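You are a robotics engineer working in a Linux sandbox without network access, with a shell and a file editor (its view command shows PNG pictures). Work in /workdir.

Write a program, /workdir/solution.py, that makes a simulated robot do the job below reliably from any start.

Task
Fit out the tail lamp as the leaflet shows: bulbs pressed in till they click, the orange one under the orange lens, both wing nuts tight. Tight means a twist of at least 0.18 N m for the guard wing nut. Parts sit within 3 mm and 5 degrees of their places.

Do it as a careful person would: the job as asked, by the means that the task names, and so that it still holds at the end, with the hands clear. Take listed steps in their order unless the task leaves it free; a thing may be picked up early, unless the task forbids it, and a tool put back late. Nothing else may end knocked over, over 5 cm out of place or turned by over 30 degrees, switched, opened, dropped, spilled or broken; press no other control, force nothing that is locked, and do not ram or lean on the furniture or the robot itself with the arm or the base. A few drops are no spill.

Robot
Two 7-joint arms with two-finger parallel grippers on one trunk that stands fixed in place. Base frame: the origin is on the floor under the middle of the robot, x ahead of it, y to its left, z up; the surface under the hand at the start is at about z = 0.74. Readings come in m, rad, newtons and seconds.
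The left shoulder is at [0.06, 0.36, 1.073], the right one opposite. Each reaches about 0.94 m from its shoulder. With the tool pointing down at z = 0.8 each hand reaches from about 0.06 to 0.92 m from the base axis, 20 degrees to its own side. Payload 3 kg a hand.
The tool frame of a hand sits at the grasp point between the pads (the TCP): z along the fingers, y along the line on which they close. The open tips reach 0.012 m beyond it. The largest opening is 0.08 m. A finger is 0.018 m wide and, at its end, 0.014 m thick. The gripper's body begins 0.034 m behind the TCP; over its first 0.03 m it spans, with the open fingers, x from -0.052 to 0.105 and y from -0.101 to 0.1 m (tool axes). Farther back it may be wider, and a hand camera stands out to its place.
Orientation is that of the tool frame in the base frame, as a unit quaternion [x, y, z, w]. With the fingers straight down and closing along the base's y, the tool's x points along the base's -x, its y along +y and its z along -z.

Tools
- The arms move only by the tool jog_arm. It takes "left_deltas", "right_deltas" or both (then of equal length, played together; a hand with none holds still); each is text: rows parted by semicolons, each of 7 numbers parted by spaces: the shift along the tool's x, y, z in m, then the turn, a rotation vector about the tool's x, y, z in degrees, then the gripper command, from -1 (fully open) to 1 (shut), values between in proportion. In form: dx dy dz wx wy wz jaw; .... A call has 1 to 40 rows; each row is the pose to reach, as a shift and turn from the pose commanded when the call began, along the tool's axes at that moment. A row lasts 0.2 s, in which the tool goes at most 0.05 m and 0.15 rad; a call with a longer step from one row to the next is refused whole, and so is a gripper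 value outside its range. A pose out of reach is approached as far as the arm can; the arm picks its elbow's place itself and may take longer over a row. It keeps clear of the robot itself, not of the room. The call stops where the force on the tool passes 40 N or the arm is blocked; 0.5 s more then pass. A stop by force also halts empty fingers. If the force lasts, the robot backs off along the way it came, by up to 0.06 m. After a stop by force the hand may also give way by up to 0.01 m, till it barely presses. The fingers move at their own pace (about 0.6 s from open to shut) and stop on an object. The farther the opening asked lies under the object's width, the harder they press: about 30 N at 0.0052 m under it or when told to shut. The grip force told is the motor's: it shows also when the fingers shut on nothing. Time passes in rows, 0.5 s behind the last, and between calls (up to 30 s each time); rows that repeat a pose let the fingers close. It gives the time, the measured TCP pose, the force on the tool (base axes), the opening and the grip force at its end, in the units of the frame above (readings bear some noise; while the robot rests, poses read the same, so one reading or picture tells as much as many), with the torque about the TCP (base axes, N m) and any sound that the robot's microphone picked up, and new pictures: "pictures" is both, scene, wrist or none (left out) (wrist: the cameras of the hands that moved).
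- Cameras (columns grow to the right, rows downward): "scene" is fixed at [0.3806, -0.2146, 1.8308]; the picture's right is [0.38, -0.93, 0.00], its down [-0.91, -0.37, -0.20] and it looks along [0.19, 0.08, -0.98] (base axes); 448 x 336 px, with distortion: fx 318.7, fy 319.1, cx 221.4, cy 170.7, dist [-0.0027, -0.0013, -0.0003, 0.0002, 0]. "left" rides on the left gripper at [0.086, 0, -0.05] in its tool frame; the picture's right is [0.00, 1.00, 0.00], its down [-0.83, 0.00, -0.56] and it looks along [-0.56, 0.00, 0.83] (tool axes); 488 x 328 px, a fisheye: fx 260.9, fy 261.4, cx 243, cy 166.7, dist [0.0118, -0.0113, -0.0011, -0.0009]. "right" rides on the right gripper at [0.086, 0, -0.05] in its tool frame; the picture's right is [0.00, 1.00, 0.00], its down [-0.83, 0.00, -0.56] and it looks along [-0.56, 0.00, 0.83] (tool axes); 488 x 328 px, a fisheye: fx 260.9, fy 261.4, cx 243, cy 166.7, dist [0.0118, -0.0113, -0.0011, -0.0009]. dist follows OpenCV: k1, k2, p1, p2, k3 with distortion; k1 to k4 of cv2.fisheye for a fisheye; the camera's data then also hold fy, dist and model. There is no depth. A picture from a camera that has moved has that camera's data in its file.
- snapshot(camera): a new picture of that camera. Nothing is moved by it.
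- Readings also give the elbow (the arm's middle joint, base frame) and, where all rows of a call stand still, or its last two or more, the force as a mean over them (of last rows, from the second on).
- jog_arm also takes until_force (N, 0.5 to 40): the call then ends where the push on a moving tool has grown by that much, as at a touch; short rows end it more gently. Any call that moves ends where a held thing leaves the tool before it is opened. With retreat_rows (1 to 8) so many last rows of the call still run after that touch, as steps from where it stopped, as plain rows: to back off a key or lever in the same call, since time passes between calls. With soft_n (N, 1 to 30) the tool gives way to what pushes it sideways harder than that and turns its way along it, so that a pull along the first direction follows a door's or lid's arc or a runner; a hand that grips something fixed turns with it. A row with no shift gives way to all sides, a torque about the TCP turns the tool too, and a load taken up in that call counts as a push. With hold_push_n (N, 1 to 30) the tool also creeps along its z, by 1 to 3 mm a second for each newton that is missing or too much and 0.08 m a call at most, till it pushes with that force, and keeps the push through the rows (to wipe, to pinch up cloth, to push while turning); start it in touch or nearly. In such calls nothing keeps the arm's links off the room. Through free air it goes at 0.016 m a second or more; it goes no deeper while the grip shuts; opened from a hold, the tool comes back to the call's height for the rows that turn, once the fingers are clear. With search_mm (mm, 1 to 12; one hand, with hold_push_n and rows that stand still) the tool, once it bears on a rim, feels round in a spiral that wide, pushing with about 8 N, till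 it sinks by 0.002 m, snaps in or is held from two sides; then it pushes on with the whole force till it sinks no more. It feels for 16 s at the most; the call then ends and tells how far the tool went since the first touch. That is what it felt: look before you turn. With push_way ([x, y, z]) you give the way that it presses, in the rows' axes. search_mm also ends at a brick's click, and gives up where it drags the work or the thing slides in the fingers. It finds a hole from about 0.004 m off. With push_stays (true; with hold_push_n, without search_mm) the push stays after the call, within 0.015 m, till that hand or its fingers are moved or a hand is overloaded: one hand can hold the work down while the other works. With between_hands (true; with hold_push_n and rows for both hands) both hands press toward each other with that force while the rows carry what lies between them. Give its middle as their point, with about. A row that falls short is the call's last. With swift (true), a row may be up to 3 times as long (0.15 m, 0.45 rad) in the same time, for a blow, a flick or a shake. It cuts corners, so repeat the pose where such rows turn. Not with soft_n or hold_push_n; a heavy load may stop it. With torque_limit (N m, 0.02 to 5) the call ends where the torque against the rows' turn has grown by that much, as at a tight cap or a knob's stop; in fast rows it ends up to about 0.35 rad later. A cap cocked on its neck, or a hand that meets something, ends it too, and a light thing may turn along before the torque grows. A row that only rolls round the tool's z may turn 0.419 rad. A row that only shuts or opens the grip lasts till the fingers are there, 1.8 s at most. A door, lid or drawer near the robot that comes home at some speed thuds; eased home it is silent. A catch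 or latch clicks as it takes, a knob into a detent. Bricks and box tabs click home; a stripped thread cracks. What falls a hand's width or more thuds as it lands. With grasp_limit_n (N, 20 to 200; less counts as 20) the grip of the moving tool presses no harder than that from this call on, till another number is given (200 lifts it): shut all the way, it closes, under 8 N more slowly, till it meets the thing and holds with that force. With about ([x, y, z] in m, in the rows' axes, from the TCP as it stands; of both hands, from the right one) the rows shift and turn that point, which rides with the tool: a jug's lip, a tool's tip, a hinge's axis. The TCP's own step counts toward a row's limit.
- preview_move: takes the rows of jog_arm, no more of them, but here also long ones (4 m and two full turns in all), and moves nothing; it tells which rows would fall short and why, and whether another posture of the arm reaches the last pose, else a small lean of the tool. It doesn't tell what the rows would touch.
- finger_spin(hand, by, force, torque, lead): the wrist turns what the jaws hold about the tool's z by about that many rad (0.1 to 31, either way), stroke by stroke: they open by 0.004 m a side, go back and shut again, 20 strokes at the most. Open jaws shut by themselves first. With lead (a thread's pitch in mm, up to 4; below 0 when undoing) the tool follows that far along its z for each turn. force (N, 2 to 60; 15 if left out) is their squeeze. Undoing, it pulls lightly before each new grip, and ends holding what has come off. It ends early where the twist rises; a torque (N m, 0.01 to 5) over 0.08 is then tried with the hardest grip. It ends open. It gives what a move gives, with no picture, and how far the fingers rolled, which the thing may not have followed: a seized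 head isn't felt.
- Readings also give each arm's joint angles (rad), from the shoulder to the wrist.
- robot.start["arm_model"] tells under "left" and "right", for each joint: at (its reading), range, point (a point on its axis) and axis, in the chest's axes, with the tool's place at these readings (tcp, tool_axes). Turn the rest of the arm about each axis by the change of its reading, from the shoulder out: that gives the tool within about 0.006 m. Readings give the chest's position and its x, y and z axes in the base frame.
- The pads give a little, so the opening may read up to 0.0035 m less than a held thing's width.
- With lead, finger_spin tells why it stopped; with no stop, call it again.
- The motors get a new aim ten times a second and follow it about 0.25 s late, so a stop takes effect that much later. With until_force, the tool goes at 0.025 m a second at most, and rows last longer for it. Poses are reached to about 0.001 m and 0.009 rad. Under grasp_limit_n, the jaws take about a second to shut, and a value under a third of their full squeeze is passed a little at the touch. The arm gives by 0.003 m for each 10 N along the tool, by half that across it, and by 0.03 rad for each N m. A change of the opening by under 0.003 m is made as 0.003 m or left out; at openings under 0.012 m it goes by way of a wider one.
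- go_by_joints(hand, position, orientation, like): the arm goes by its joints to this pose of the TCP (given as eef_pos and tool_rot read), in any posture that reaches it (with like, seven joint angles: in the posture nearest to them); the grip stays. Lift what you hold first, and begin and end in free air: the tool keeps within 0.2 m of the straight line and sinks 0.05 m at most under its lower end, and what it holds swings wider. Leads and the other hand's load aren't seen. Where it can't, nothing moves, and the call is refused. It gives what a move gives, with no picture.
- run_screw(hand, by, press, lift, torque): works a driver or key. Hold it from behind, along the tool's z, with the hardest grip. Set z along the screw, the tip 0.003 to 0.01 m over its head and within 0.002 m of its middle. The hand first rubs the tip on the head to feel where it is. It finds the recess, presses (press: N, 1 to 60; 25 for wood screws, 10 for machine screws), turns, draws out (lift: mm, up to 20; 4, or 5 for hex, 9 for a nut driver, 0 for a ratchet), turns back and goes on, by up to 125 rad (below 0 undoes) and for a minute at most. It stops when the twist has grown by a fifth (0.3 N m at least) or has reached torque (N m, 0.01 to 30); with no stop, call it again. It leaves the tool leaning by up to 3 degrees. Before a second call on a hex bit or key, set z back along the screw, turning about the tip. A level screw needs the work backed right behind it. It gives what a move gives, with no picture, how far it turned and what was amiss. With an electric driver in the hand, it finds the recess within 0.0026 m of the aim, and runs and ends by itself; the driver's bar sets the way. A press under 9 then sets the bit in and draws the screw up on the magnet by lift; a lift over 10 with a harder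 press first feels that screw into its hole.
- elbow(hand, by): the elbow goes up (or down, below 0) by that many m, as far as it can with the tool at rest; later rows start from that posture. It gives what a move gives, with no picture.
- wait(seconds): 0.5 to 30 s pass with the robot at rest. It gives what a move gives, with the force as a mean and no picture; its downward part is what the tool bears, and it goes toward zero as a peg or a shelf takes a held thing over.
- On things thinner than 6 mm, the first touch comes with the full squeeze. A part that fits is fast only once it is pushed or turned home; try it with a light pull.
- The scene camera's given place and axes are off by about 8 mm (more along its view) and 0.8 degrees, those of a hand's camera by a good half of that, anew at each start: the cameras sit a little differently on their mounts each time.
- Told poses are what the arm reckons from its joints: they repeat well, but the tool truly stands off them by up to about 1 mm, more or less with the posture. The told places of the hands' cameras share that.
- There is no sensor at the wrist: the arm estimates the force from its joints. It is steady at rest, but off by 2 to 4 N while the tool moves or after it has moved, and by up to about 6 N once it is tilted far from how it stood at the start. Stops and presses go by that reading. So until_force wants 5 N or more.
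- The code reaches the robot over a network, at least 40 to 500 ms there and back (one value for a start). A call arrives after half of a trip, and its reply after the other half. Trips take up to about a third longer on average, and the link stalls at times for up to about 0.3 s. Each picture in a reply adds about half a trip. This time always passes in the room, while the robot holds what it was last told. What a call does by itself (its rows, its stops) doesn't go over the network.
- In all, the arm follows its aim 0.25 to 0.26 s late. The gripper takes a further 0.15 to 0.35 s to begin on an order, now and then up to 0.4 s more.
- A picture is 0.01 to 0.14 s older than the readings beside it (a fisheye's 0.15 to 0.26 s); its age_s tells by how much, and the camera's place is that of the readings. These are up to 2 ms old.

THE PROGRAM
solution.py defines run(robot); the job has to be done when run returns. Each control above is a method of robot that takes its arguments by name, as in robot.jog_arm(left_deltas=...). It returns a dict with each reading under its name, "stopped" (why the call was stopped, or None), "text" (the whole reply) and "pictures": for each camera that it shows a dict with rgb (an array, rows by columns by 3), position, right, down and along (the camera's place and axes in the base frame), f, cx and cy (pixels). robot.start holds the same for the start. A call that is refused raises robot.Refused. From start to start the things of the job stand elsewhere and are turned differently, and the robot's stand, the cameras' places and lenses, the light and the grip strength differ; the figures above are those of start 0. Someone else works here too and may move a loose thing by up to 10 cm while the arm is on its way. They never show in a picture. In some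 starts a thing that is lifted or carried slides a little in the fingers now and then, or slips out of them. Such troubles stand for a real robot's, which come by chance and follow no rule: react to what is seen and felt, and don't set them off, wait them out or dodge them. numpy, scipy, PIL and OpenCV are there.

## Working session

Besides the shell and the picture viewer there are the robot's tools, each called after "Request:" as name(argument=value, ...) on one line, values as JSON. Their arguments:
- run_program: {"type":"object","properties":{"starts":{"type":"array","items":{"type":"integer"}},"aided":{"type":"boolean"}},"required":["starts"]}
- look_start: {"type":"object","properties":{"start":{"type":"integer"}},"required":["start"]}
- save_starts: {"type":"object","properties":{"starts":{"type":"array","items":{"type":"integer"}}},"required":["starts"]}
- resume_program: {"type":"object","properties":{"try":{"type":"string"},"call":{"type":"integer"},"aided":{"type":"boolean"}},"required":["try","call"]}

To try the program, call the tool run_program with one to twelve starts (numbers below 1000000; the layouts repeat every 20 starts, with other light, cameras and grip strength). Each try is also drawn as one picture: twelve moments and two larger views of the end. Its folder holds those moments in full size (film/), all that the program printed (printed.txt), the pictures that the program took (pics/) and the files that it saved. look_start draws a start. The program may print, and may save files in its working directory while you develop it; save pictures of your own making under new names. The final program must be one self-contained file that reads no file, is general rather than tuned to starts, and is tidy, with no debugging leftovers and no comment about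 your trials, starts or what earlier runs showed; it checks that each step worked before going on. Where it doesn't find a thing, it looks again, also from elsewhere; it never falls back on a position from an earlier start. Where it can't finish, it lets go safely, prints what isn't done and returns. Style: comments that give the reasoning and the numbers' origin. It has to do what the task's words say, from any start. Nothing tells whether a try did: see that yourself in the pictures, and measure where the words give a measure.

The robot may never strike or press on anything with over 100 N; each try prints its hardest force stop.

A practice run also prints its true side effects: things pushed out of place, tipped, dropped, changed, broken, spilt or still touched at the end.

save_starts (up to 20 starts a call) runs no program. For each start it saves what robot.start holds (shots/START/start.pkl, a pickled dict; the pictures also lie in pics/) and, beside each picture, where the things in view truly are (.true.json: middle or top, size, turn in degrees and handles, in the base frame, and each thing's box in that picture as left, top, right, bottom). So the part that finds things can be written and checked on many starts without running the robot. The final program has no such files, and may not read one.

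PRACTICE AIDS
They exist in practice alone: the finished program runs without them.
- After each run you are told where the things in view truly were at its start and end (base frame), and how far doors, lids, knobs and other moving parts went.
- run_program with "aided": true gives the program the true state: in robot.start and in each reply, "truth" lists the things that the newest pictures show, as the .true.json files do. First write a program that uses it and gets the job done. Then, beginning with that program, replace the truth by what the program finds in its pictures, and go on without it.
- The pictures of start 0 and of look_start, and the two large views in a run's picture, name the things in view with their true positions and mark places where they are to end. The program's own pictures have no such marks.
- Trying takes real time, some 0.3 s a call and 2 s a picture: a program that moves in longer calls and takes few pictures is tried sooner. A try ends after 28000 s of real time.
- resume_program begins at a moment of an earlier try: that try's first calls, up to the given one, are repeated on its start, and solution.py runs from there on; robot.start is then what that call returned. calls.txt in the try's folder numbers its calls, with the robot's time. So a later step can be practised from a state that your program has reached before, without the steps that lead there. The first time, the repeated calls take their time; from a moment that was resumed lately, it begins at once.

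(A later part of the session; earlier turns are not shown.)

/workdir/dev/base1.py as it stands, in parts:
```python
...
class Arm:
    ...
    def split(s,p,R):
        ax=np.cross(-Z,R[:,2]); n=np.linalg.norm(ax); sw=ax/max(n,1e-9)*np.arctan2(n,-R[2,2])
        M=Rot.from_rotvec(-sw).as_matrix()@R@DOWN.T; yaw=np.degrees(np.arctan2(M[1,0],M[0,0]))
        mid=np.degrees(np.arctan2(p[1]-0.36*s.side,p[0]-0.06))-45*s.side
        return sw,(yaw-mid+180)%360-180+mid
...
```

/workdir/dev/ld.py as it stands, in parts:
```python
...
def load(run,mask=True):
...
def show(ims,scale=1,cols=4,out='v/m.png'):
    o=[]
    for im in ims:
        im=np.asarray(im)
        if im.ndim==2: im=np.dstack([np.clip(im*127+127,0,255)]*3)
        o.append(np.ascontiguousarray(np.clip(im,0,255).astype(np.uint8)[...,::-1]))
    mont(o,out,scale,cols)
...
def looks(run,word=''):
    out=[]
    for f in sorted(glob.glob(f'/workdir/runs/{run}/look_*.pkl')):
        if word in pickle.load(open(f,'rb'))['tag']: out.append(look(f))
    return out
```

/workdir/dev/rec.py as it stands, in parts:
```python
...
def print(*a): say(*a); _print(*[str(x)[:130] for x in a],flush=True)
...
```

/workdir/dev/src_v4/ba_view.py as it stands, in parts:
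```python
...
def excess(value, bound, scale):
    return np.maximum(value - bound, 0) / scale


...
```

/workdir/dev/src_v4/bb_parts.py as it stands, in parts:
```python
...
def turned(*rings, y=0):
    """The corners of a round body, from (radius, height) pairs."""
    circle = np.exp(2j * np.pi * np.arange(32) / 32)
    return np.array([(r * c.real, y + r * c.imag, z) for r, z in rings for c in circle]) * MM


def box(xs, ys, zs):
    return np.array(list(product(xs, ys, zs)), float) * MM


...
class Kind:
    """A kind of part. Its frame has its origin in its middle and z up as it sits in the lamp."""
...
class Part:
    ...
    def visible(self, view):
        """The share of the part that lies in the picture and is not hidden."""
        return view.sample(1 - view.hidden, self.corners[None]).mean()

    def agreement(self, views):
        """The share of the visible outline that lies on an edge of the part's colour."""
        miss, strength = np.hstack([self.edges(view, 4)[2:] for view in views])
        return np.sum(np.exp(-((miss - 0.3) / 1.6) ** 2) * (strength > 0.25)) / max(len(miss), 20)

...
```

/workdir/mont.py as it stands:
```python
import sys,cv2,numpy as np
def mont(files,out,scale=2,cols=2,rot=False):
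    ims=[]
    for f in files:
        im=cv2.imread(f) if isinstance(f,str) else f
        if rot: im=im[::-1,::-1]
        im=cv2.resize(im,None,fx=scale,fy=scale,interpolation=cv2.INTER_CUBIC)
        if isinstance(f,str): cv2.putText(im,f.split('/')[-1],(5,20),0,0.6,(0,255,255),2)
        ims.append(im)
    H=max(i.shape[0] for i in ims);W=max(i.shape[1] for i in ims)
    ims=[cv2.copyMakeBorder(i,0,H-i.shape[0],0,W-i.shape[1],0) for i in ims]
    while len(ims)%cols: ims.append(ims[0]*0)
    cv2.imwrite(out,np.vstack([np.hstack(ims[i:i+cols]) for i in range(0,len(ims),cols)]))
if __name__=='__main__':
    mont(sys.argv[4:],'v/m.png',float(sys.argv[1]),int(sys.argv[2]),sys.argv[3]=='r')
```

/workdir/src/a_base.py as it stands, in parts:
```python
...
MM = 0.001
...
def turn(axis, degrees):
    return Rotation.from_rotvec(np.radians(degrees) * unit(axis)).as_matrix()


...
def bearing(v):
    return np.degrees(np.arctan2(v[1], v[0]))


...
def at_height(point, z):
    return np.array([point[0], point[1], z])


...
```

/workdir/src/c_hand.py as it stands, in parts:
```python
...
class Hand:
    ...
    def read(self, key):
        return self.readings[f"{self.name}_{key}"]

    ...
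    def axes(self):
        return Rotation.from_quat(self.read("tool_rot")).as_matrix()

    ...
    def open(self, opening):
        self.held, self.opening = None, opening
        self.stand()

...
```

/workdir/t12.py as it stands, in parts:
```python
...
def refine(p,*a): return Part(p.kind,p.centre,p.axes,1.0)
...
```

```bash
cd /workdir && cat > t20.py <<'E'
import pickle,glob,sys,numpy as np
for run in sys.argv[1:]:
    last=None; out=[]
    for f in sorted(glob.glob(f'runs/{run}/look_*.pkl')):
        e=pickle.load(open(f,'rb'))
        for t in e['truth']:
            if 'housing' in t['name'] or t['name']=='tail lamp':
                c=np.array(t['centre'])
                if last is None or np.abs(c-last).max()>0.0005: out.append((f[-8:-4],e['tag'].split('/')[1][:8],c[:2].tolist(),t['yaw']))
                last=c
    print(run,out)
E
python3 t20.py 024_start0 024_start1 024_start5 024_start9 024_start17 027_start0; python3 -c "
import pickle
e=pickle.load(open('runs/024_start0/'+sorted(__import__('os').listdir('runs/024_start0'))[10],'rb'))
for t in e['truth']: print(t)
" | cut -c1-250 | head -12
```

```text
024_start0 [('0003', 'look_at', [0.599, -0.024], -90.0)]
024_start1 [('0003', 'look_at', [0.599, -0.074], -90.0), ('0389', 'confirm', [0.598, -0.074], -90.0)]
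024_start5 [('0003', 'look_at', [0.649, -0.024], -90.0)]
024_start9 [('0003', 'look_at', [0.599, -0.074], -90.0), ('0296', 'confirm', [0.598, -0.074], -90.0), ('0456', 'confirm', [0.599, -0.074], -90.0)]
024_start17 [('0003', 'look_at', [0.649, -0.024], -90.0)]
027_start0 [('0604', 'close_vi', [0.597, -0.024], -89.0)]
{'name': 'lamp guard', 'centre': [0.82, -0.03, 0.771], 'size': [0.376, 0.08, 0.038], 'yaw': -90.0, 'tilt': 0, 'foot_top_z': [0.752, 0.79]}
{'name': 'reflector bowl', 'centre': [0.64, -0.378, 0.763], 'size': [0.058, 0.058, 0.022], 'yaw': 157.0, 'tilt': 0, 'foot_top_z': [0.752, 0.774]}
{'name': 'orange lens', 'centre': [0.703, -0.076, 0.767], 'size': [0.066, 0.066, 0.031], 'yaw': -7.0, 'tilt': 0, 'foot_top_z': [0.752, 0.783]}
{'name': 'reflector bowl', 'centre': [0.543, -0.421, 0.761], 'size': [0.058, 0.058, 0.022], 'yaw': -39.0, 'tilt': 24, 'foot_top_z': [0.735, 0.787]}
{'name': 'red lens', 'centre': [0.703, 0.155, 0.767], 'size': [0.066, 0.066, 0.031], 'yaw': 168.0, 'tilt': 0, 'foot_top_z': [0.752, 0.783]}
{'name': 'reflector bowl', 'centre': [0.759, -0.262, 0.763], 'size': [0.058, 0.058, 0.022], 'yaw': 90.0, 'tilt': 0, 'foot_top_z': [0.752, 0.774]}
{'name': 'red lens', 'centre': [0.715, -0.18, 0.767], 'size': [0.066, 0.066, 0.031], 'yaw': -90.0, 'tilt': 0, 'foot_top_z': [0.752, 0.783]}
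{'name': 'reflector bowl', 'centre': [0.764, -0.407, 0.763], 'size': [0.058, 0.058, 0.022], 'yaw': 115.0, 'tilt': 0, 'foot_top_z': [0.752, 0.774]}
{'name': 'white lens', 'centre': [0.715, 0.02, 0.767], 'size': [0.066, 0.066, 0.031], 'yaw': -90.0, 'tilt': 0, 'foot_top_z': [0.752, 0.783]}
{'name': 'orange bulb', 'centre': [0.624, 0.402, 0.75], 'size': [0.02, 0.02, 0.046], 'yaw': 88.0, 'tilt': 90, 'foot_top_z': [0.736, 0.764]}
{'name': 'clear bulb', 'centre': [0.496, 0.086, 0.75], 'size': [0.02, 0.02, 0.046], 'yaw': -85.0, 'tilt': 90, 'foot_top_z': [0.74, 0.76]}
{'name': 'clear bulb', 'centre': [0.557, 0.239, 0.762], 'size': [0.02, 0.02, 0.046], 'yaw': -154.0, 'tilt': 90, 'foot_top_z': [0.749, 0.775]}
```

```bash
cd /workdir && cat > t21.py <<'E'
exec(open('dev/ld.py').read())
ims=[]
for run in ('027_start0','024_start5'):
    es=looks(run,'survey')[:7]
    for e in (es[0],es[2],es[3],es[6]):
        v=e['view']; smooth=cv2.GaussianBlur(v.rgb,(0,0),0.6)
        r,g,b=np.log(smooth/v.dark_grey+0.06).transpose(2,0,1)
        u=np.minimum(6,excess(r-b,0.12,0.1)+excess(g,0.45,0.2))
        ims+= [v.rgb*1.2, np.clip(1.4-u,-1,1)]
show(ims,0.8,4)
E
python3 t21.py
```

```text
(no output)
```

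View /workdir/v/m.png

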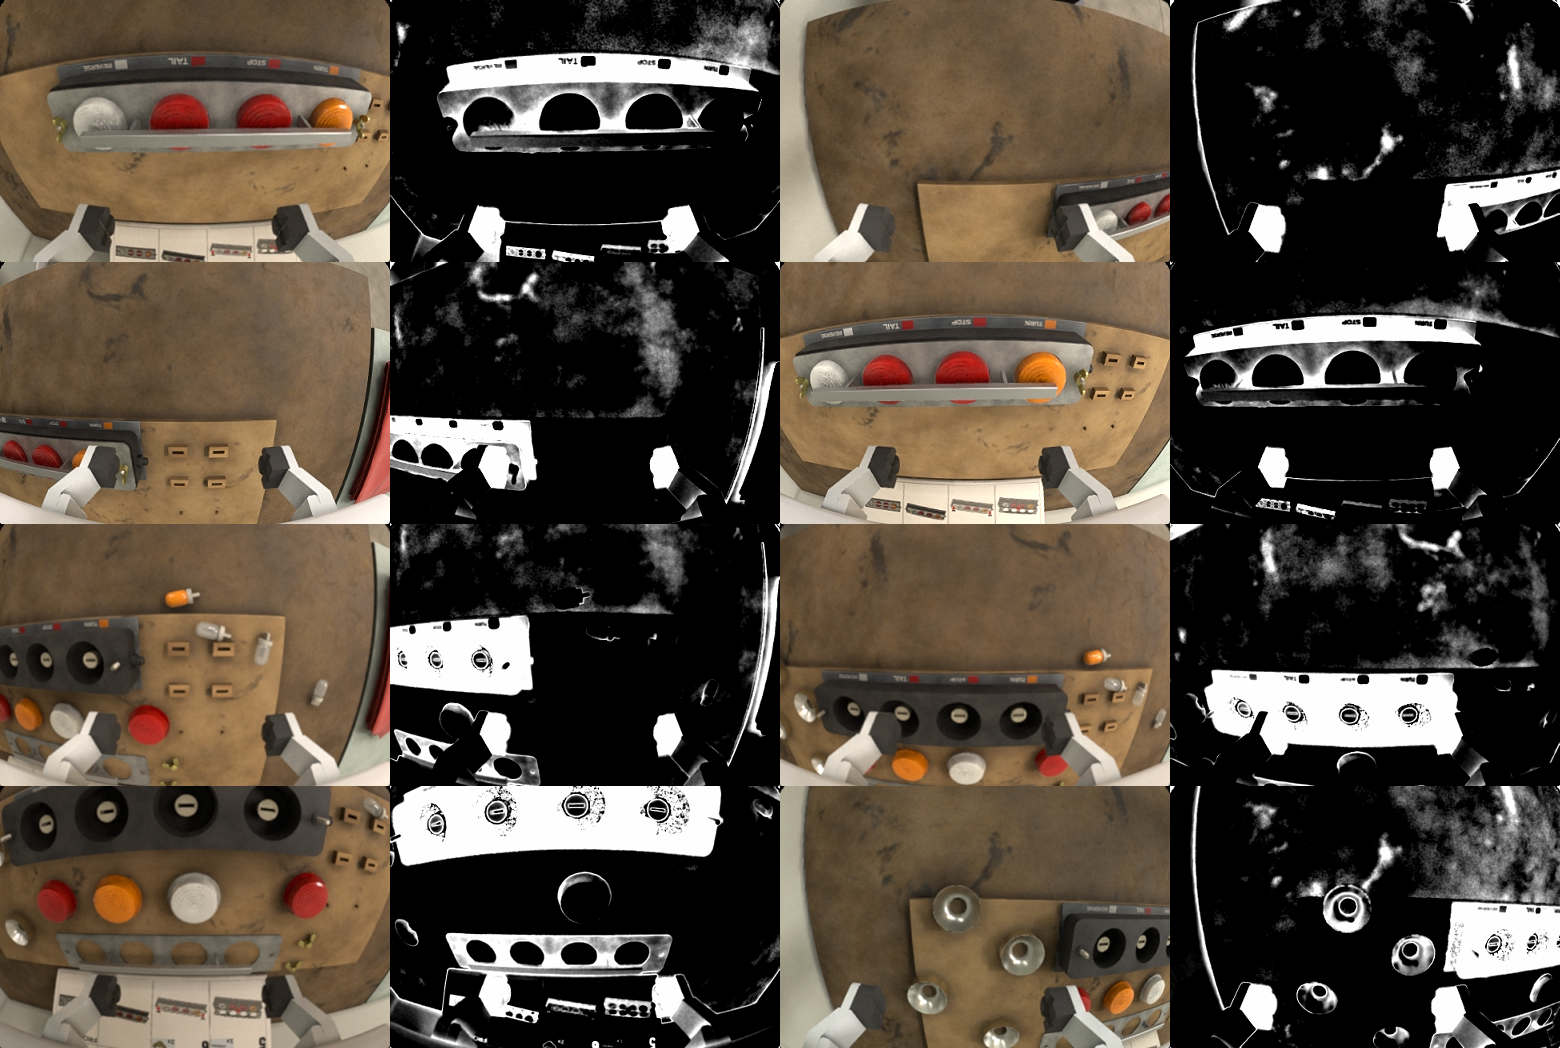

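```bash
cd /workdir && python3 -c "
import json,glob
t=json.load(open(glob.glob('shots/0/pics/*scene.true.json')[0] if glob.glob('shots/0/pics/*scene.true.json') else glob.glob('shots/0/*scene*.true.json')[0]))
t=t if isinstance(t,list) else t.get('things',t)
for x in t:
    if not any(k in x['name'] for k in ('bulb','lens','bowl','nut')): print({k:v for k,v in x.items() if k!='box'})
" | cut -c1-260
cat > t21.py <<'E'
exec(open('dev/ld.py').read())
ims=[]
es=looks('024_start5','find_lamp')
for e in (es[0],es[1],es[2],es[4]):
    ims+= [255*(e['view'].rgb/255)**0.6]
show(ims,1.5,2)
E
python3 t21.py
```

```text
{'name': 'lamp guard', 'centre': [0.82, -0.03, 0.771], 'size': [0.376, 0.08, 0.038], 'yaw': -90.0, 'tilt': 0, 'foot_top_z': [0.752, 0.79]}
{'name': 'tail lamp housing', 'centre': [0.599, -0.024, 0.782], 'size': [0.401, 0.104, 0.06], 'yaw': -90.0, 'tilt': 0, 'foot_top_z': [0.752, 0.812]}
```

View /workdir/v/m.png

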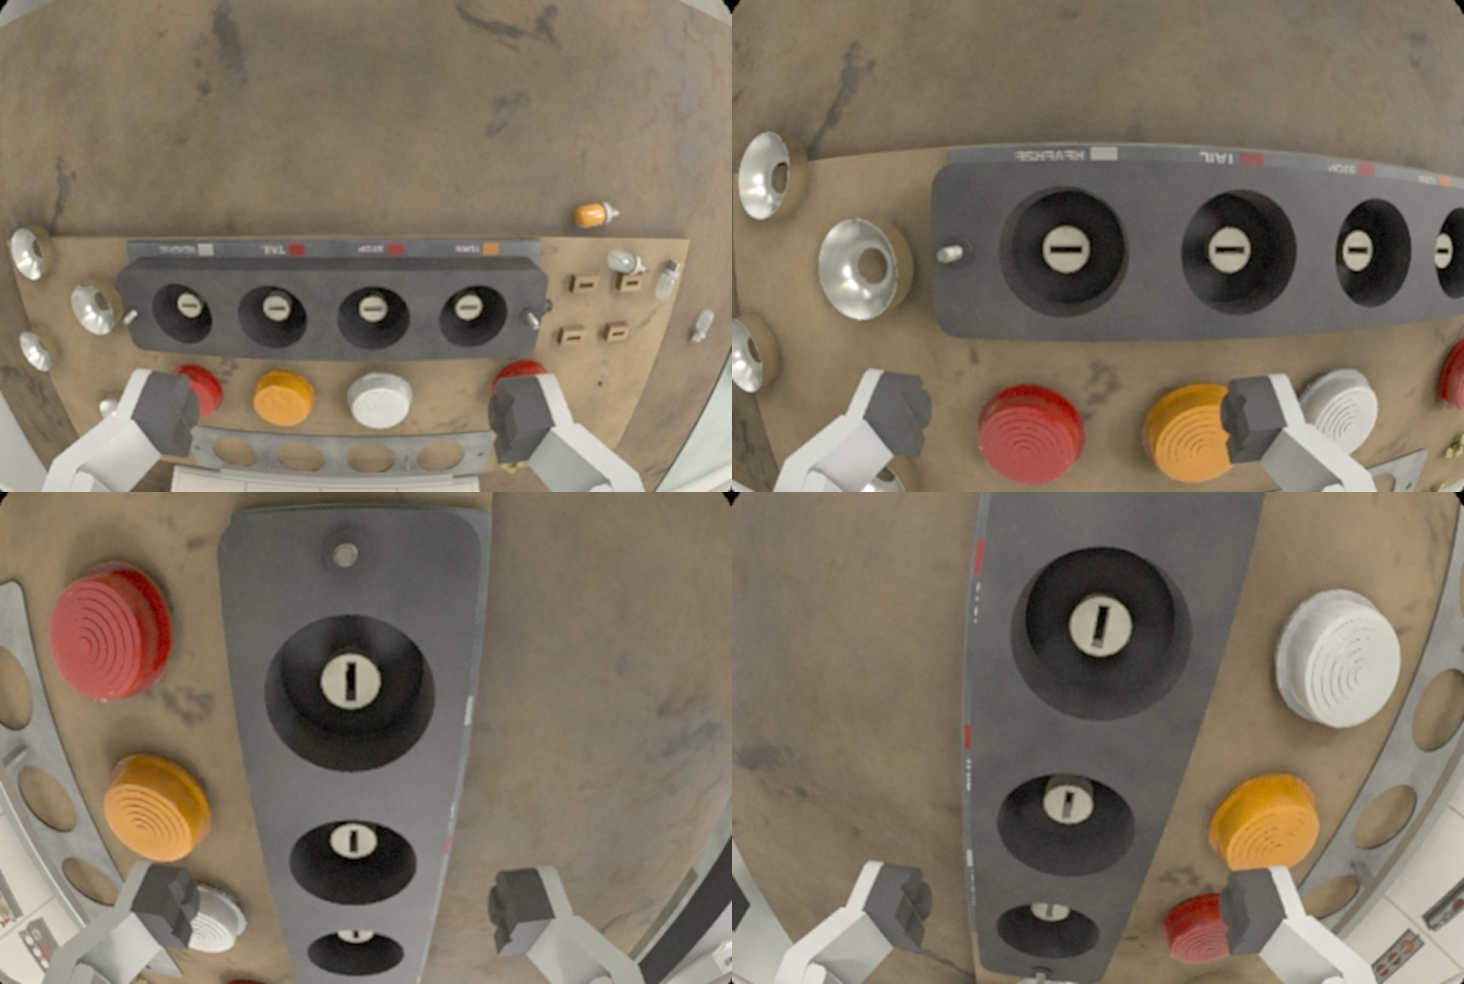

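```bash
cd /workdir && cat > t22.py <<'E'
exec(open('dev/ld.py').read())
def slab(half_x, half_y, rounding, zs, cuts=8):
    ys = np.linspace(-half_y + rounding, half_y - rounding, cuts + 1)
    ends=[np.vstack([turned(*[(rounding, z) for z in zs], y=y) + [x * MM, 0, 0] for x in (rounding - half_x, half_x - rounding)]) for y in ys[[0,-1]]]
    return ends+[box((-half_x, half_x), pair, zs) for pair in zip(ys, ys[1:])]
for hx,hy,px0,px1,py in ((45,191,-57,46,193),):
  pieces=[(c,1) for c in slab(hx,hy,12,(-35,0))]+[(box((px0,px1),(y,y+py/4),(-38,-35)),1) for y in np.arange(-py,py,py/4)]
  LK=Kind('lamp',1,'cool','cool',pieces,[],[],range(1),[])
  for run in ('027_start0','024_start5','024_start0','024_start1','024_start9','024_start17','024_start12','022_start2','022_start4','022_start7'):
    try: allv=looks(run,'survey')
    except Exception as ex: print(run,ex); continue
    for k in range(0,len(allv)-6,7):
        es=allv[k:k+7]; b=es[0]['bench']; views=[e['view'] for e in es]
        for v in views:
            smooth=cv2.GaussianBlur(v.rgb,(0,0),0.6)
            r,g,bb=np.log(smooth/v.dark_grey+0.06).astype(np.float32).transpose(2,0,1)
            v.maps['cool']=np.minimum(6,excess(r-bb,0.04,0.1))
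        out=[]
        for off in ((0,0,0),(0.006,-0.006,1)):
            p=Part(LK,at_height(b.lamp.middle,0.79)+[off[0],off[1],0],turn(Z,b.lamp.yaw+off[2]))
            t=time.time(); vs=[v for v in views if p.visible(v)>0.3]
            s=refine(p,vs,(0.02,0.02,1e-5,0.001,0.001,10))
            out.append('%s yaw %.2f m%.2f'%(np.round((s.centre-b.lamp.middle)[:2]*1000,1),bearing(s.axes[:,0])-b.lamp.yaw,s.match))
        print(run,k,len(b.fitted),len(vs),out,'%.1fs'%(time.time()-t))
E
python3 t22.py
```

```text
027_start0 0 14 6 ['[-0.5  0.9] yaw 0.77 m0.73', '[-0.5  0.9] yaw 0.77 m0.73'] 0.2s
024_start5 0 0 7 ['[-1.9  0.7] yaw 0.10 m0.49', '[-1.9  0.7] yaw 0.10 m0.49'] 0.2s
024_start5 7 1 7 ['[-1.7  0.8] yaw 0.06 m0.48', '[-1.7  0.8] yaw 0.06 m0.48'] 0.2s
024_start5 14 1 6 ['[0.  1.2] yaw 0.15 m0.44', '[0.  1.1] yaw 0.16 m0.44'] 0.2s
024_start5 21 3 7 ['[-0.6 -0.3] yaw -0.05 m0.56', '[-0.4  0.7] yaw -0.19 m0.55'] 0.2s
024_start5 28 12 7 ['[-0.8  0.9] yaw 0.23 m0.48', '[-0.8  0.7] yaw 0.22 m0.48'] 0.2s
024_start5 35 12 7 ['[-0.8  1.9] yaw 0.21 m0.48', '[-0.8  1.9] yaw 0.21 m0.48'] 0.2s
024_start5 42 12 6 ['[1.7 0.4] yaw 0.18 m0.78', '[1.7 0.4] yaw 0.18 m0.78'] 0.2s
024_start0 0 0 7 ['[-1.7  1.3] yaw 0.14 m0.46', '[-1.7  1.3] yaw 0.15 m0.46'] 0.2s
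024_start0 7 13 7 ['[-1.4  2.4] yaw 0.07 m0.50', '[-1.4  2.3] yaw 0.07 m0.50'] 0.2s
024_start0 14 13 6 ['[2.  1.1] yaw 0.06 m0.76', '[2. 1.] yaw 0.06 m0.76'] 0.2s
024_start0 21 13 7 ['[-0.8 -1.5] yaw 0.07 m0.59', '[-0.7 -0.4] yaw -0.11 m0.54'] 0.2s
024_start1 0 0 7 ['[-2.   0.9] yaw -0.06 m0.52', '[-2.   0.9] yaw -0.06 m0.52'] 0.2s
024_start1 7 3 7 ['[-1.8  0.6] yaw -0.09 m0.52', '[-1.7  0.6] yaw -0.09 m0.52'] 0.2s
024_start1 14 7 6 ['[-0.1  1.6] yaw -0.05 m0.40', '[-0.1  1.5] yaw -0.05 m0.40'] 0.2s
024_start1 21 7 7 ['[-0.3  0.6] yaw -0.08 m0.55', '[-0.2  1.1] yaw -0.17 m0.50'] 0.2s
024_start1 28 7 7 ['[-1.8  0.9] yaw -0.02 m0.55', '[-1.8  0.8] yaw -0.02 m0.54'] 0.2s
024_start1 35 12 7 ['[-2.4  1.1] yaw 0.45 m0.42', '[-2.4  1.1] yaw 0.45 m0.42'] 0.2s
024_start1 42 12 6 ['[0.4 0.7] yaw 0.41 m0.74', '[0.4 0.7] yaw 0.41 m0.75'] 0.2s
024_start1 49 12 7 ['[-1.4 -0. ] yaw 0.35 m0.70', '[-1.2  0.3] yaw 0.19 m0.67'] 0.2s
024_start9 0 0 7 ['[-2.2  1.3] yaw 0.05 m0.53', '[-2.2  1.3] yaw 0.05 m0.53'] 0.2s
024_start9 7 2 7 ['[-1.7  0.9] yaw 0.05 m0.57', '[-1.7  0.9] yaw 0.06 m0.57'] 0.2s
024_start9 14 2 6 ['[0.3 1.8] yaw 0.14 m0.45', '[0.3 1.5] yaw 0.14 m0.45'] 0.2s
024_start9 21 13 7 ['[-1.4  1.6] yaw -0.18 m0.56', '[-1.4 -1. ] yaw -0.18 m0.57'] 0.2s
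024_start9 28 13 7 ['[-2.2 -1.1] yaw 0.23 m0.44', '[-2.2 -1.5] yaw 0.23 m0.43'] 0.2s
024_start9 35 13 7 ['[-2.2  0.6] yaw 0.31 m0.51', '[-2.2  0.6] yaw 0.31 m0.51'] 0.2s
024_start17 0 0 7 ['[-1.1  1.8] yaw 0.17 m0.42', '[-1.1  1.8] yaw 0.16 m0.42'] 0.2s
024_start17 7 0 7 ['[-1.6  1.4] yaw 0.08 m0.48', '[-1.6  1.4] yaw 0.08 m0.48'] 0.2s
024_start17 14 1 6 ['[0.3 1.9] yaw 0.24 m0.44', '[0.3 1.9] yaw 0.24 m0.44'] 0.2s
024_start17 21 2 7 ['[-0.6  1.1] yaw 0.26 m0.51', '[0. 2.] yaw -0.05 m0.54'] 0.2s
024_start17 28 11 7 ['[-1.1  0. ] yaw 0.32 m0.41', '[-1.  -1.2] yaw 0.31 m0.40'] 0.2s
024_start17 35 11 7 ['[-0.7  2.3] yaw 0.14 m0.45', '[-0.7  2.3] yaw 0.14 m0.45'] 0.2s
024_start17 42 11 6 ['[1.6 2.1] yaw 0.24 m0.75', '[1.6 2.1] yaw 0.24 m0.75'] 0.2s
022_start2 0 0 7 ['[-1.7  1.5] yaw 0.09 m0.46', '[-1.7  1.5] yaw 0.09 m0.46'] 0.2s
022_start2 7 0 7 ['[-2.   1.3] yaw 0.11 m0.54', '[-2.   1.3] yaw 0.11 m0.54'] 0.2s
022_start4 0 0 7 ['[-2.   1.5] yaw 0.04 m0.49', '[-2.   1.4] yaw 0.04 m0.49'] 0.2s
022_start4 7 0 7 ['[-1.4  1.4] yaw -0.14 m0.51', '[-1.4  1.4] yaw -0.13 m0.51'] 0.2s
022_start4 14 0 6 ['[-0.1  1.7] yaw -0.14 m0.44', '[-0.1  1.6] yaw -0.14 m0.44'] 0.2s
022_start4 21 0 7 ['[-0.5  0.1] yaw -0.28 m0.60', '[-0.3  0.8] yaw -0.47 m0.58'] 0.2s
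022_start4 28 3 7 ['[-1.4  1.6] yaw -0.02 m0.52', '[-1.4  1.5] yaw -0.02 m0.52'] 0.2s
022_start4 35 3 7 ['[-1.6  1.2] yaw -0.13 m0.51', '[-1.6  1.2] yaw -0.13 m0.51'] 0.2s
022_start4 42 3 6 ['[0.1 1.8] yaw -0.24 m0.42', '[0.1 1.7] yaw -0.24 m0.42'] 0.2s
022_start4 49 8 7 ['[-0.6 -1.2] yaw -0.28 m0.53', '[-0.5 -0.3] yaw -0.47 m0.55'] 0.2s
022_start4 56 8 7 ['[-1.2  0.6] yaw -0.07 m0.48', '[-1.2  0.4] yaw -0.07 m0.48'] 0.2s
022_start4 63 8 7 ['[-1.4  1. ] yaw -0.11 m0.48', '[-1.4  1. ] yaw -0.11 m0.48'] 0.2s
022_start7 0 0 7 ['[-1.4  1.4] yaw -0.02 m0.47', '[-1.4  1.3] yaw -0.02 m0.47'] 0.2s
```

```bash
cd /workdir && cat > t22.py <<'E'
exec(open('dev/ld.py').read())
def slab(half_x, half_y, rounding, zs, cuts=8):
    ys = np.linspace(-half_y + rounding, half_y - rounding, cuts + 1)
    ends=[np.vstack([turned(*[(rounding, z) for z in zs], y=y) + [x * MM, 0, 0] for x in (rounding - half_x, half_x - rounding)]) for y in ys[[0,-1]]]
    return ends+[box((-half_x, half_x), pair, zs) for pair in zip(ys, ys[1:])]
def mk(hx,hy,ro,px0,px1,py,pz):
    pieces=[(c,1) for c in slab(hx,hy,ro,(-36,0))]+[(box((px0,px1),(y,y+py/4),(-38,pz)),1) for y in np.arange(-py,py-1,py/4)]
    return Kind('lamp',1,'cool','cool',pieces,[],[],range(1),[])
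def prep(v):
    smooth=cv2.GaussianBlur(v.rgb,(0,0),0.6)
    r,g,bb=np.log(smooth/v.dark_grey+0.06).astype(np.float32).transpose(2,0,1)
    v.maps['cool']=np.minimum(6,excess(r-bb,0.04,0.1))
def surveys(run):
    es=[e for e in looks(run,'survey') if e['tag'].split('/')[2]=='survey']
    out=[es[k:k+7] for k in range(0,len(es)-6,7)]
    for g in out:
        for e in g: prep(e['view'])
    return out
if __name__=='__main__':
  G=[surveys(r)[0] for r in ('024_start5','024_start0','024_start1','022_start2')]
  def score(q):
    LK=mk(*q); s=0
    for es in G:
        b=es[0]['bench']; p=Part(LK,at_height(b.lamp.middle,0.79),turn(Z,b.lamp.yaw))
        s+=p.agreement([e['view'] for e in es])
    return s/len(G)
  q=np.array([45,191,12,-56,48,195,-36.]); best=score(q); print(best)
  for step in (2,1,1,0.5):
    for i in range(7):
        for d in (step,-step):
            while True:
                r=q.copy(); r[i]+=d; s=score(r)
                if s>best+1e-4: q,best=r,s
                else: break
    print(q,best,flush=True)
E
python3 t22.py
```

```text
0.38138372512055946
[ 41. 191.  12. -56.  50. 193. -32.] 0.7203933773483742
[ 42. 190.  14. -56.  50. 194. -33.] 0.7715559640236405
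[ 42. 190.  14. -56.  50. 194. -33.] 0.7715559640236405
[ 42. 190.  14. -56.  50. 194. -33.] 0.7715559640236405
```

```bash
cd /workdir && cat > t23.py <<'E'
__name__='x'
exec(open('t22.py').read())
LK=mk(42,190,14,-56,50,194,-33)
for run in ('027_start0','024_start5','024_start0','024_start1','024_start9','024_start17','022_start2','022_start4','022_start7'):
    for es in surveys(run):
        b=es[0]['bench']; views=[e['view'] for e in es]; out=[]
        for off in ((0,0,0),(0.008,-0.008,1.5),(0.02,0.02,0)):
            p=Part(LK,at_height(b.lamp.middle,0.79)+[off[0],off[1],0],turn(Z,b.lamp.yaw+off[2]))
            s=refine(p,views,(0.02,0.02,1e-5,0.001,0.001,10))
            out.append('%s yaw %.2f m%.2f'%(np.round((s.centre-b.lamp.middle)[:2]*1000,1),bearing(s.axes[:,0])-b.lamp.yaw,s.match))
        print(run,len(b.fitted),*out)
E
python3 t23.py
```

```text
027_start0 14 [-0.1  0. ] yaw 0.73 m0.48 [-0.1 -0.4] yaw 0.74 m0.47 [0.2 3.8] yaw 0.56 m0.42
024_start5 0 [-0.1  1.1] yaw 0.06 m0.80 [-0.   1.1] yaw 0.06 m0.80 [21.7  8.9] yaw 1.26 m0.06
024_start5 1 [0.2 0.5] yaw 0.05 m0.79 [0.2 0.5] yaw 0.05 m0.79 [21.5  1. ] yaw 1.25 m0.15
024_start5 1 [0.5 0.5] yaw 0.14 m0.83 [0.5 0.5] yaw 0.14 m0.83 [ 8.3 16.2] yaw -2.77 m0.15
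024_start5 3 [-1.4  0.5] yaw -0.04 m0.73 [-1.4  0.5] yaw -0.04 m0.73 [19.2  1.1] yaw -0.99 m0.11
024_start5 12 [1.  0.9] yaw 0.16 m0.66 [1.  0.8] yaw 0.16 m0.66 [ 1.  14.6] yaw 0.17 m0.57
024_start5 12 [1.1 1.6] yaw 0.19 m0.68 [1.1 1.4] yaw 0.19 m0.68 [1.1 2.3] yaw 0.19 m0.68
024_start5 12 [ 2.2 -0.6] yaw 0.19 m0.46 [ 2.2 -1.1] yaw 0.20 m0.46 [2.6 6.7] yaw 0.08 m0.36
024_start0 0 [-0.1  1.3] yaw 0.05 m0.76 [-0.1  1.2] yaw 0.05 m0.76 [14.3 16.6] yaw -0.34 m0.08
024_start0 13 [0.5 1.2] yaw 0.08 m0.67 [0.5 1. ] yaw 0.08 m0.67 [0.5 2.2] yaw 0.07 m0.67
024_start0 13 [2.5 0.3] yaw 0.08 m0.50 [ 2.5 -0.7] yaw 0.09 m0.49 [2.8 8.9] yaw 0.01 m0.41
024_start0 13 [-1.6  0.8] yaw 0.02 m0.53 [-1.6  0.7] yaw 0.02 m0.53 [-0.7 19.3] yaw -0.36 m0.41
024_start1 0 [-0.1  0.7] yaw -0.06 m0.79 [-0.1  0.7] yaw -0.05 m0.79 [18.5 17. ] yaw 3.05 m0.05
024_start1 3 [0.4 0.2] yaw -0.01 m0.75 [0.4 0.1] yaw -0.01 m0.75 [11.8  1.9] yaw 4.38 m0.21
024_start1 7 [0.4 0.9] yaw -0.08 m0.84 [0.4 0.9] yaw -0.08 m0.84 [ 7.8 16.5] yaw -3.08 m0.14
024_start1 7 [-0.8  0.5] yaw -0.17 m0.58 [-0.8  0.5] yaw -0.17 m0.58 [3.3 0.8] yaw 1.32 m0.33
024_start1 7 [0.1 0.9] yaw -0.04 m0.81 [0.1 0.9] yaw -0.04 m0.81 [12.9  2.6] yaw 4.62 m0.19
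024_start1 12 [-0.5  0.6] yaw 0.55 m0.59 [-0.5  0.3] yaw 0.55 m0.59 [-0.4  1.7] yaw 0.47 m0.59
024_start1 12 [ 1.  -0.8] yaw 0.39 m0.45 [ 1.  -1.3] yaw 0.40 m0.45 [1.4 7.9] yaw 0.16 m0.37
024_start1 12 [-2.5  0.5] yaw 0.34 m0.56 [-2.5  0.5] yaw 0.33 m0.56 [-2.2 16.7] yaw 0.18 m0.44
024_start9 0 [-0.5  1. ] yaw -0.04 m0.68 [-0.5  1. ] yaw -0.04 m0.68 [23.9 12. ] yaw 0.00 m0.06
024_start9 2 [0.2 0.6] yaw -0.00 m0.68 [0.2 0.6] yaw -0.00 m0.68 [24.2  1. ] yaw 0.17 m0.15
024_start9 2 [0.8 0.7] yaw 0.06 m0.77 [0.8 0.7] yaw 0.06 m0.77 [ 8.2 16.9] yaw -2.71 m0.16
024_start9 13 [-2.2  1.3] yaw 0.20 m0.49 [-2.2  1.1] yaw 0.20 m0.49 [ 2.  17.8] yaw -1.18 m0.22
024_start9 13 [-0.5  0.2] yaw 0.13 m0.63 [-0.5  0.1] yaw 0.12 m0.63 [-0.4  8. ] yaw 0.05 m0.57
024_start9 13 [-0.2 -0.4] yaw 0.19 m0.61 [-0.2 -0.4] yaw 0.19 m0.61 [-0.1  0.6] yaw 0.17 m0.61
024_start17 0 [0.3 1.1] yaw 0.16 m0.81 [0.3 1.1] yaw 0.16 m0.81 [21.5 17.4] yaw 1.74 m0.04
024_start17 0 [0.5 1.1] yaw 0.12 m0.80 [0.5 1.1] yaw 0.12 m0.80 [20.9  1.7] yaw 2.17 m0.14
024_start17 1 [0.7 1.1] yaw 0.20 m0.82 [0.7 1.1] yaw 0.20 m0.82 [ 7.4 17.3] yaw -2.39 m0.17
024_start17 2 [-0.9  1.3] yaw 0.10 m0.70 [-0.9  1.3] yaw 0.10 m0.70 [20.9 10.1] yaw -0.76 m0.03
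024_start17 11 [0.7 0.7] yaw 0.17 m0.68 [0.7 0.7] yaw 0.17 m0.68 [ 0.7 17.3] yaw 0.16 m0.58
024_start17 11 [1.2 1.8] yaw 0.14 m0.71 [1.2 1.6] yaw 0.14 m0.71 [1.2 2.4] yaw 0.14 m0.71
024_start17 11 [2.1 1.2] yaw 0.26 m0.55 [2.1 1. ] yaw 0.26 m0.54 [2.5 6.7] yaw 0.11 m0.44
022_start2 0 [-0.   1.1] yaw 0.02 m0.82 [-0.   1.1] yaw 0.02 m0.82 [18.1 26.2] yaw -0.77 m0.04
022_start2 0 [0.1 1. ] yaw 0.02 m0.79 [0.1 1. ] yaw 0.02 m0.79 [15.6  1.4] yaw 0.57 m0.15
022_start4 0 [-0.2  0.9] yaw -0.09 m0.69 [-0.2  0.9] yaw -0.09 m0.69 [17.8 19.1] yaw -2.18 m0.05
022_start4 0 [0.6 1. ] yaw -0.23 m0.73 [0.6 1. ] yaw -0.23 m0.73 [9.6 0.6] yaw -3.02 m0.23
022_start4 0 [0.3 0.6] yaw -0.13 m0.77 [0.3 0.6] yaw -0.13 m0.77 [ 1.7 17.2] yaw -0.80 m0.45
022_start4 0 [-1.1  0.7] yaw -0.20 m0.63 [-1.1  0.7] yaw -0.20 m0.63 [13.4  0.6] yaw -1.07 m0.14
022_start4 3 [0.6 0.9] yaw -0.21 m0.71 [0.6 0.9] yaw -0.21 m0.71 [14.8 18.3] yaw -1.06 m0.05
022_start4 3 [0.5 1. ] yaw -0.31 m0.70 [0.5 1. ] yaw -0.31 m0.70 [15.9  1.3] yaw -0.38 m0.13
022_start4 3 [0.5 0.5] yaw -0.19 m0.74 [0.5 0.5] yaw -0.19 m0.74 [ 3.6 19.1] yaw -1.53 m0.28
022_start4 8 [-1.6  0.5] yaw -0.22 m0.45 [-1.6  0.5] yaw -0.21 m0.45 [ 8.2 16. ] yaw 0.64 m0.04
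022_start4 8 [0.7 0.4] yaw -0.18 m0.62 [0.7 0.4] yaw -0.18 m0.62 [ 1.1 18.7] yaw -0.24 m0.53
022_start4 8 [ 0.7 -0.2] yaw -0.22 m0.62 [ 0.6 -0.5] yaw -0.22 m0.62 [1.3 2.1] yaw -0.09 m0.56
022_start7 0 [0.3 0.7] yaw -0.08 m0.83 [0.3 0.7] yaw -0.08 m0.83 [22.1 14.3] yaw 1.18 m0.05
```

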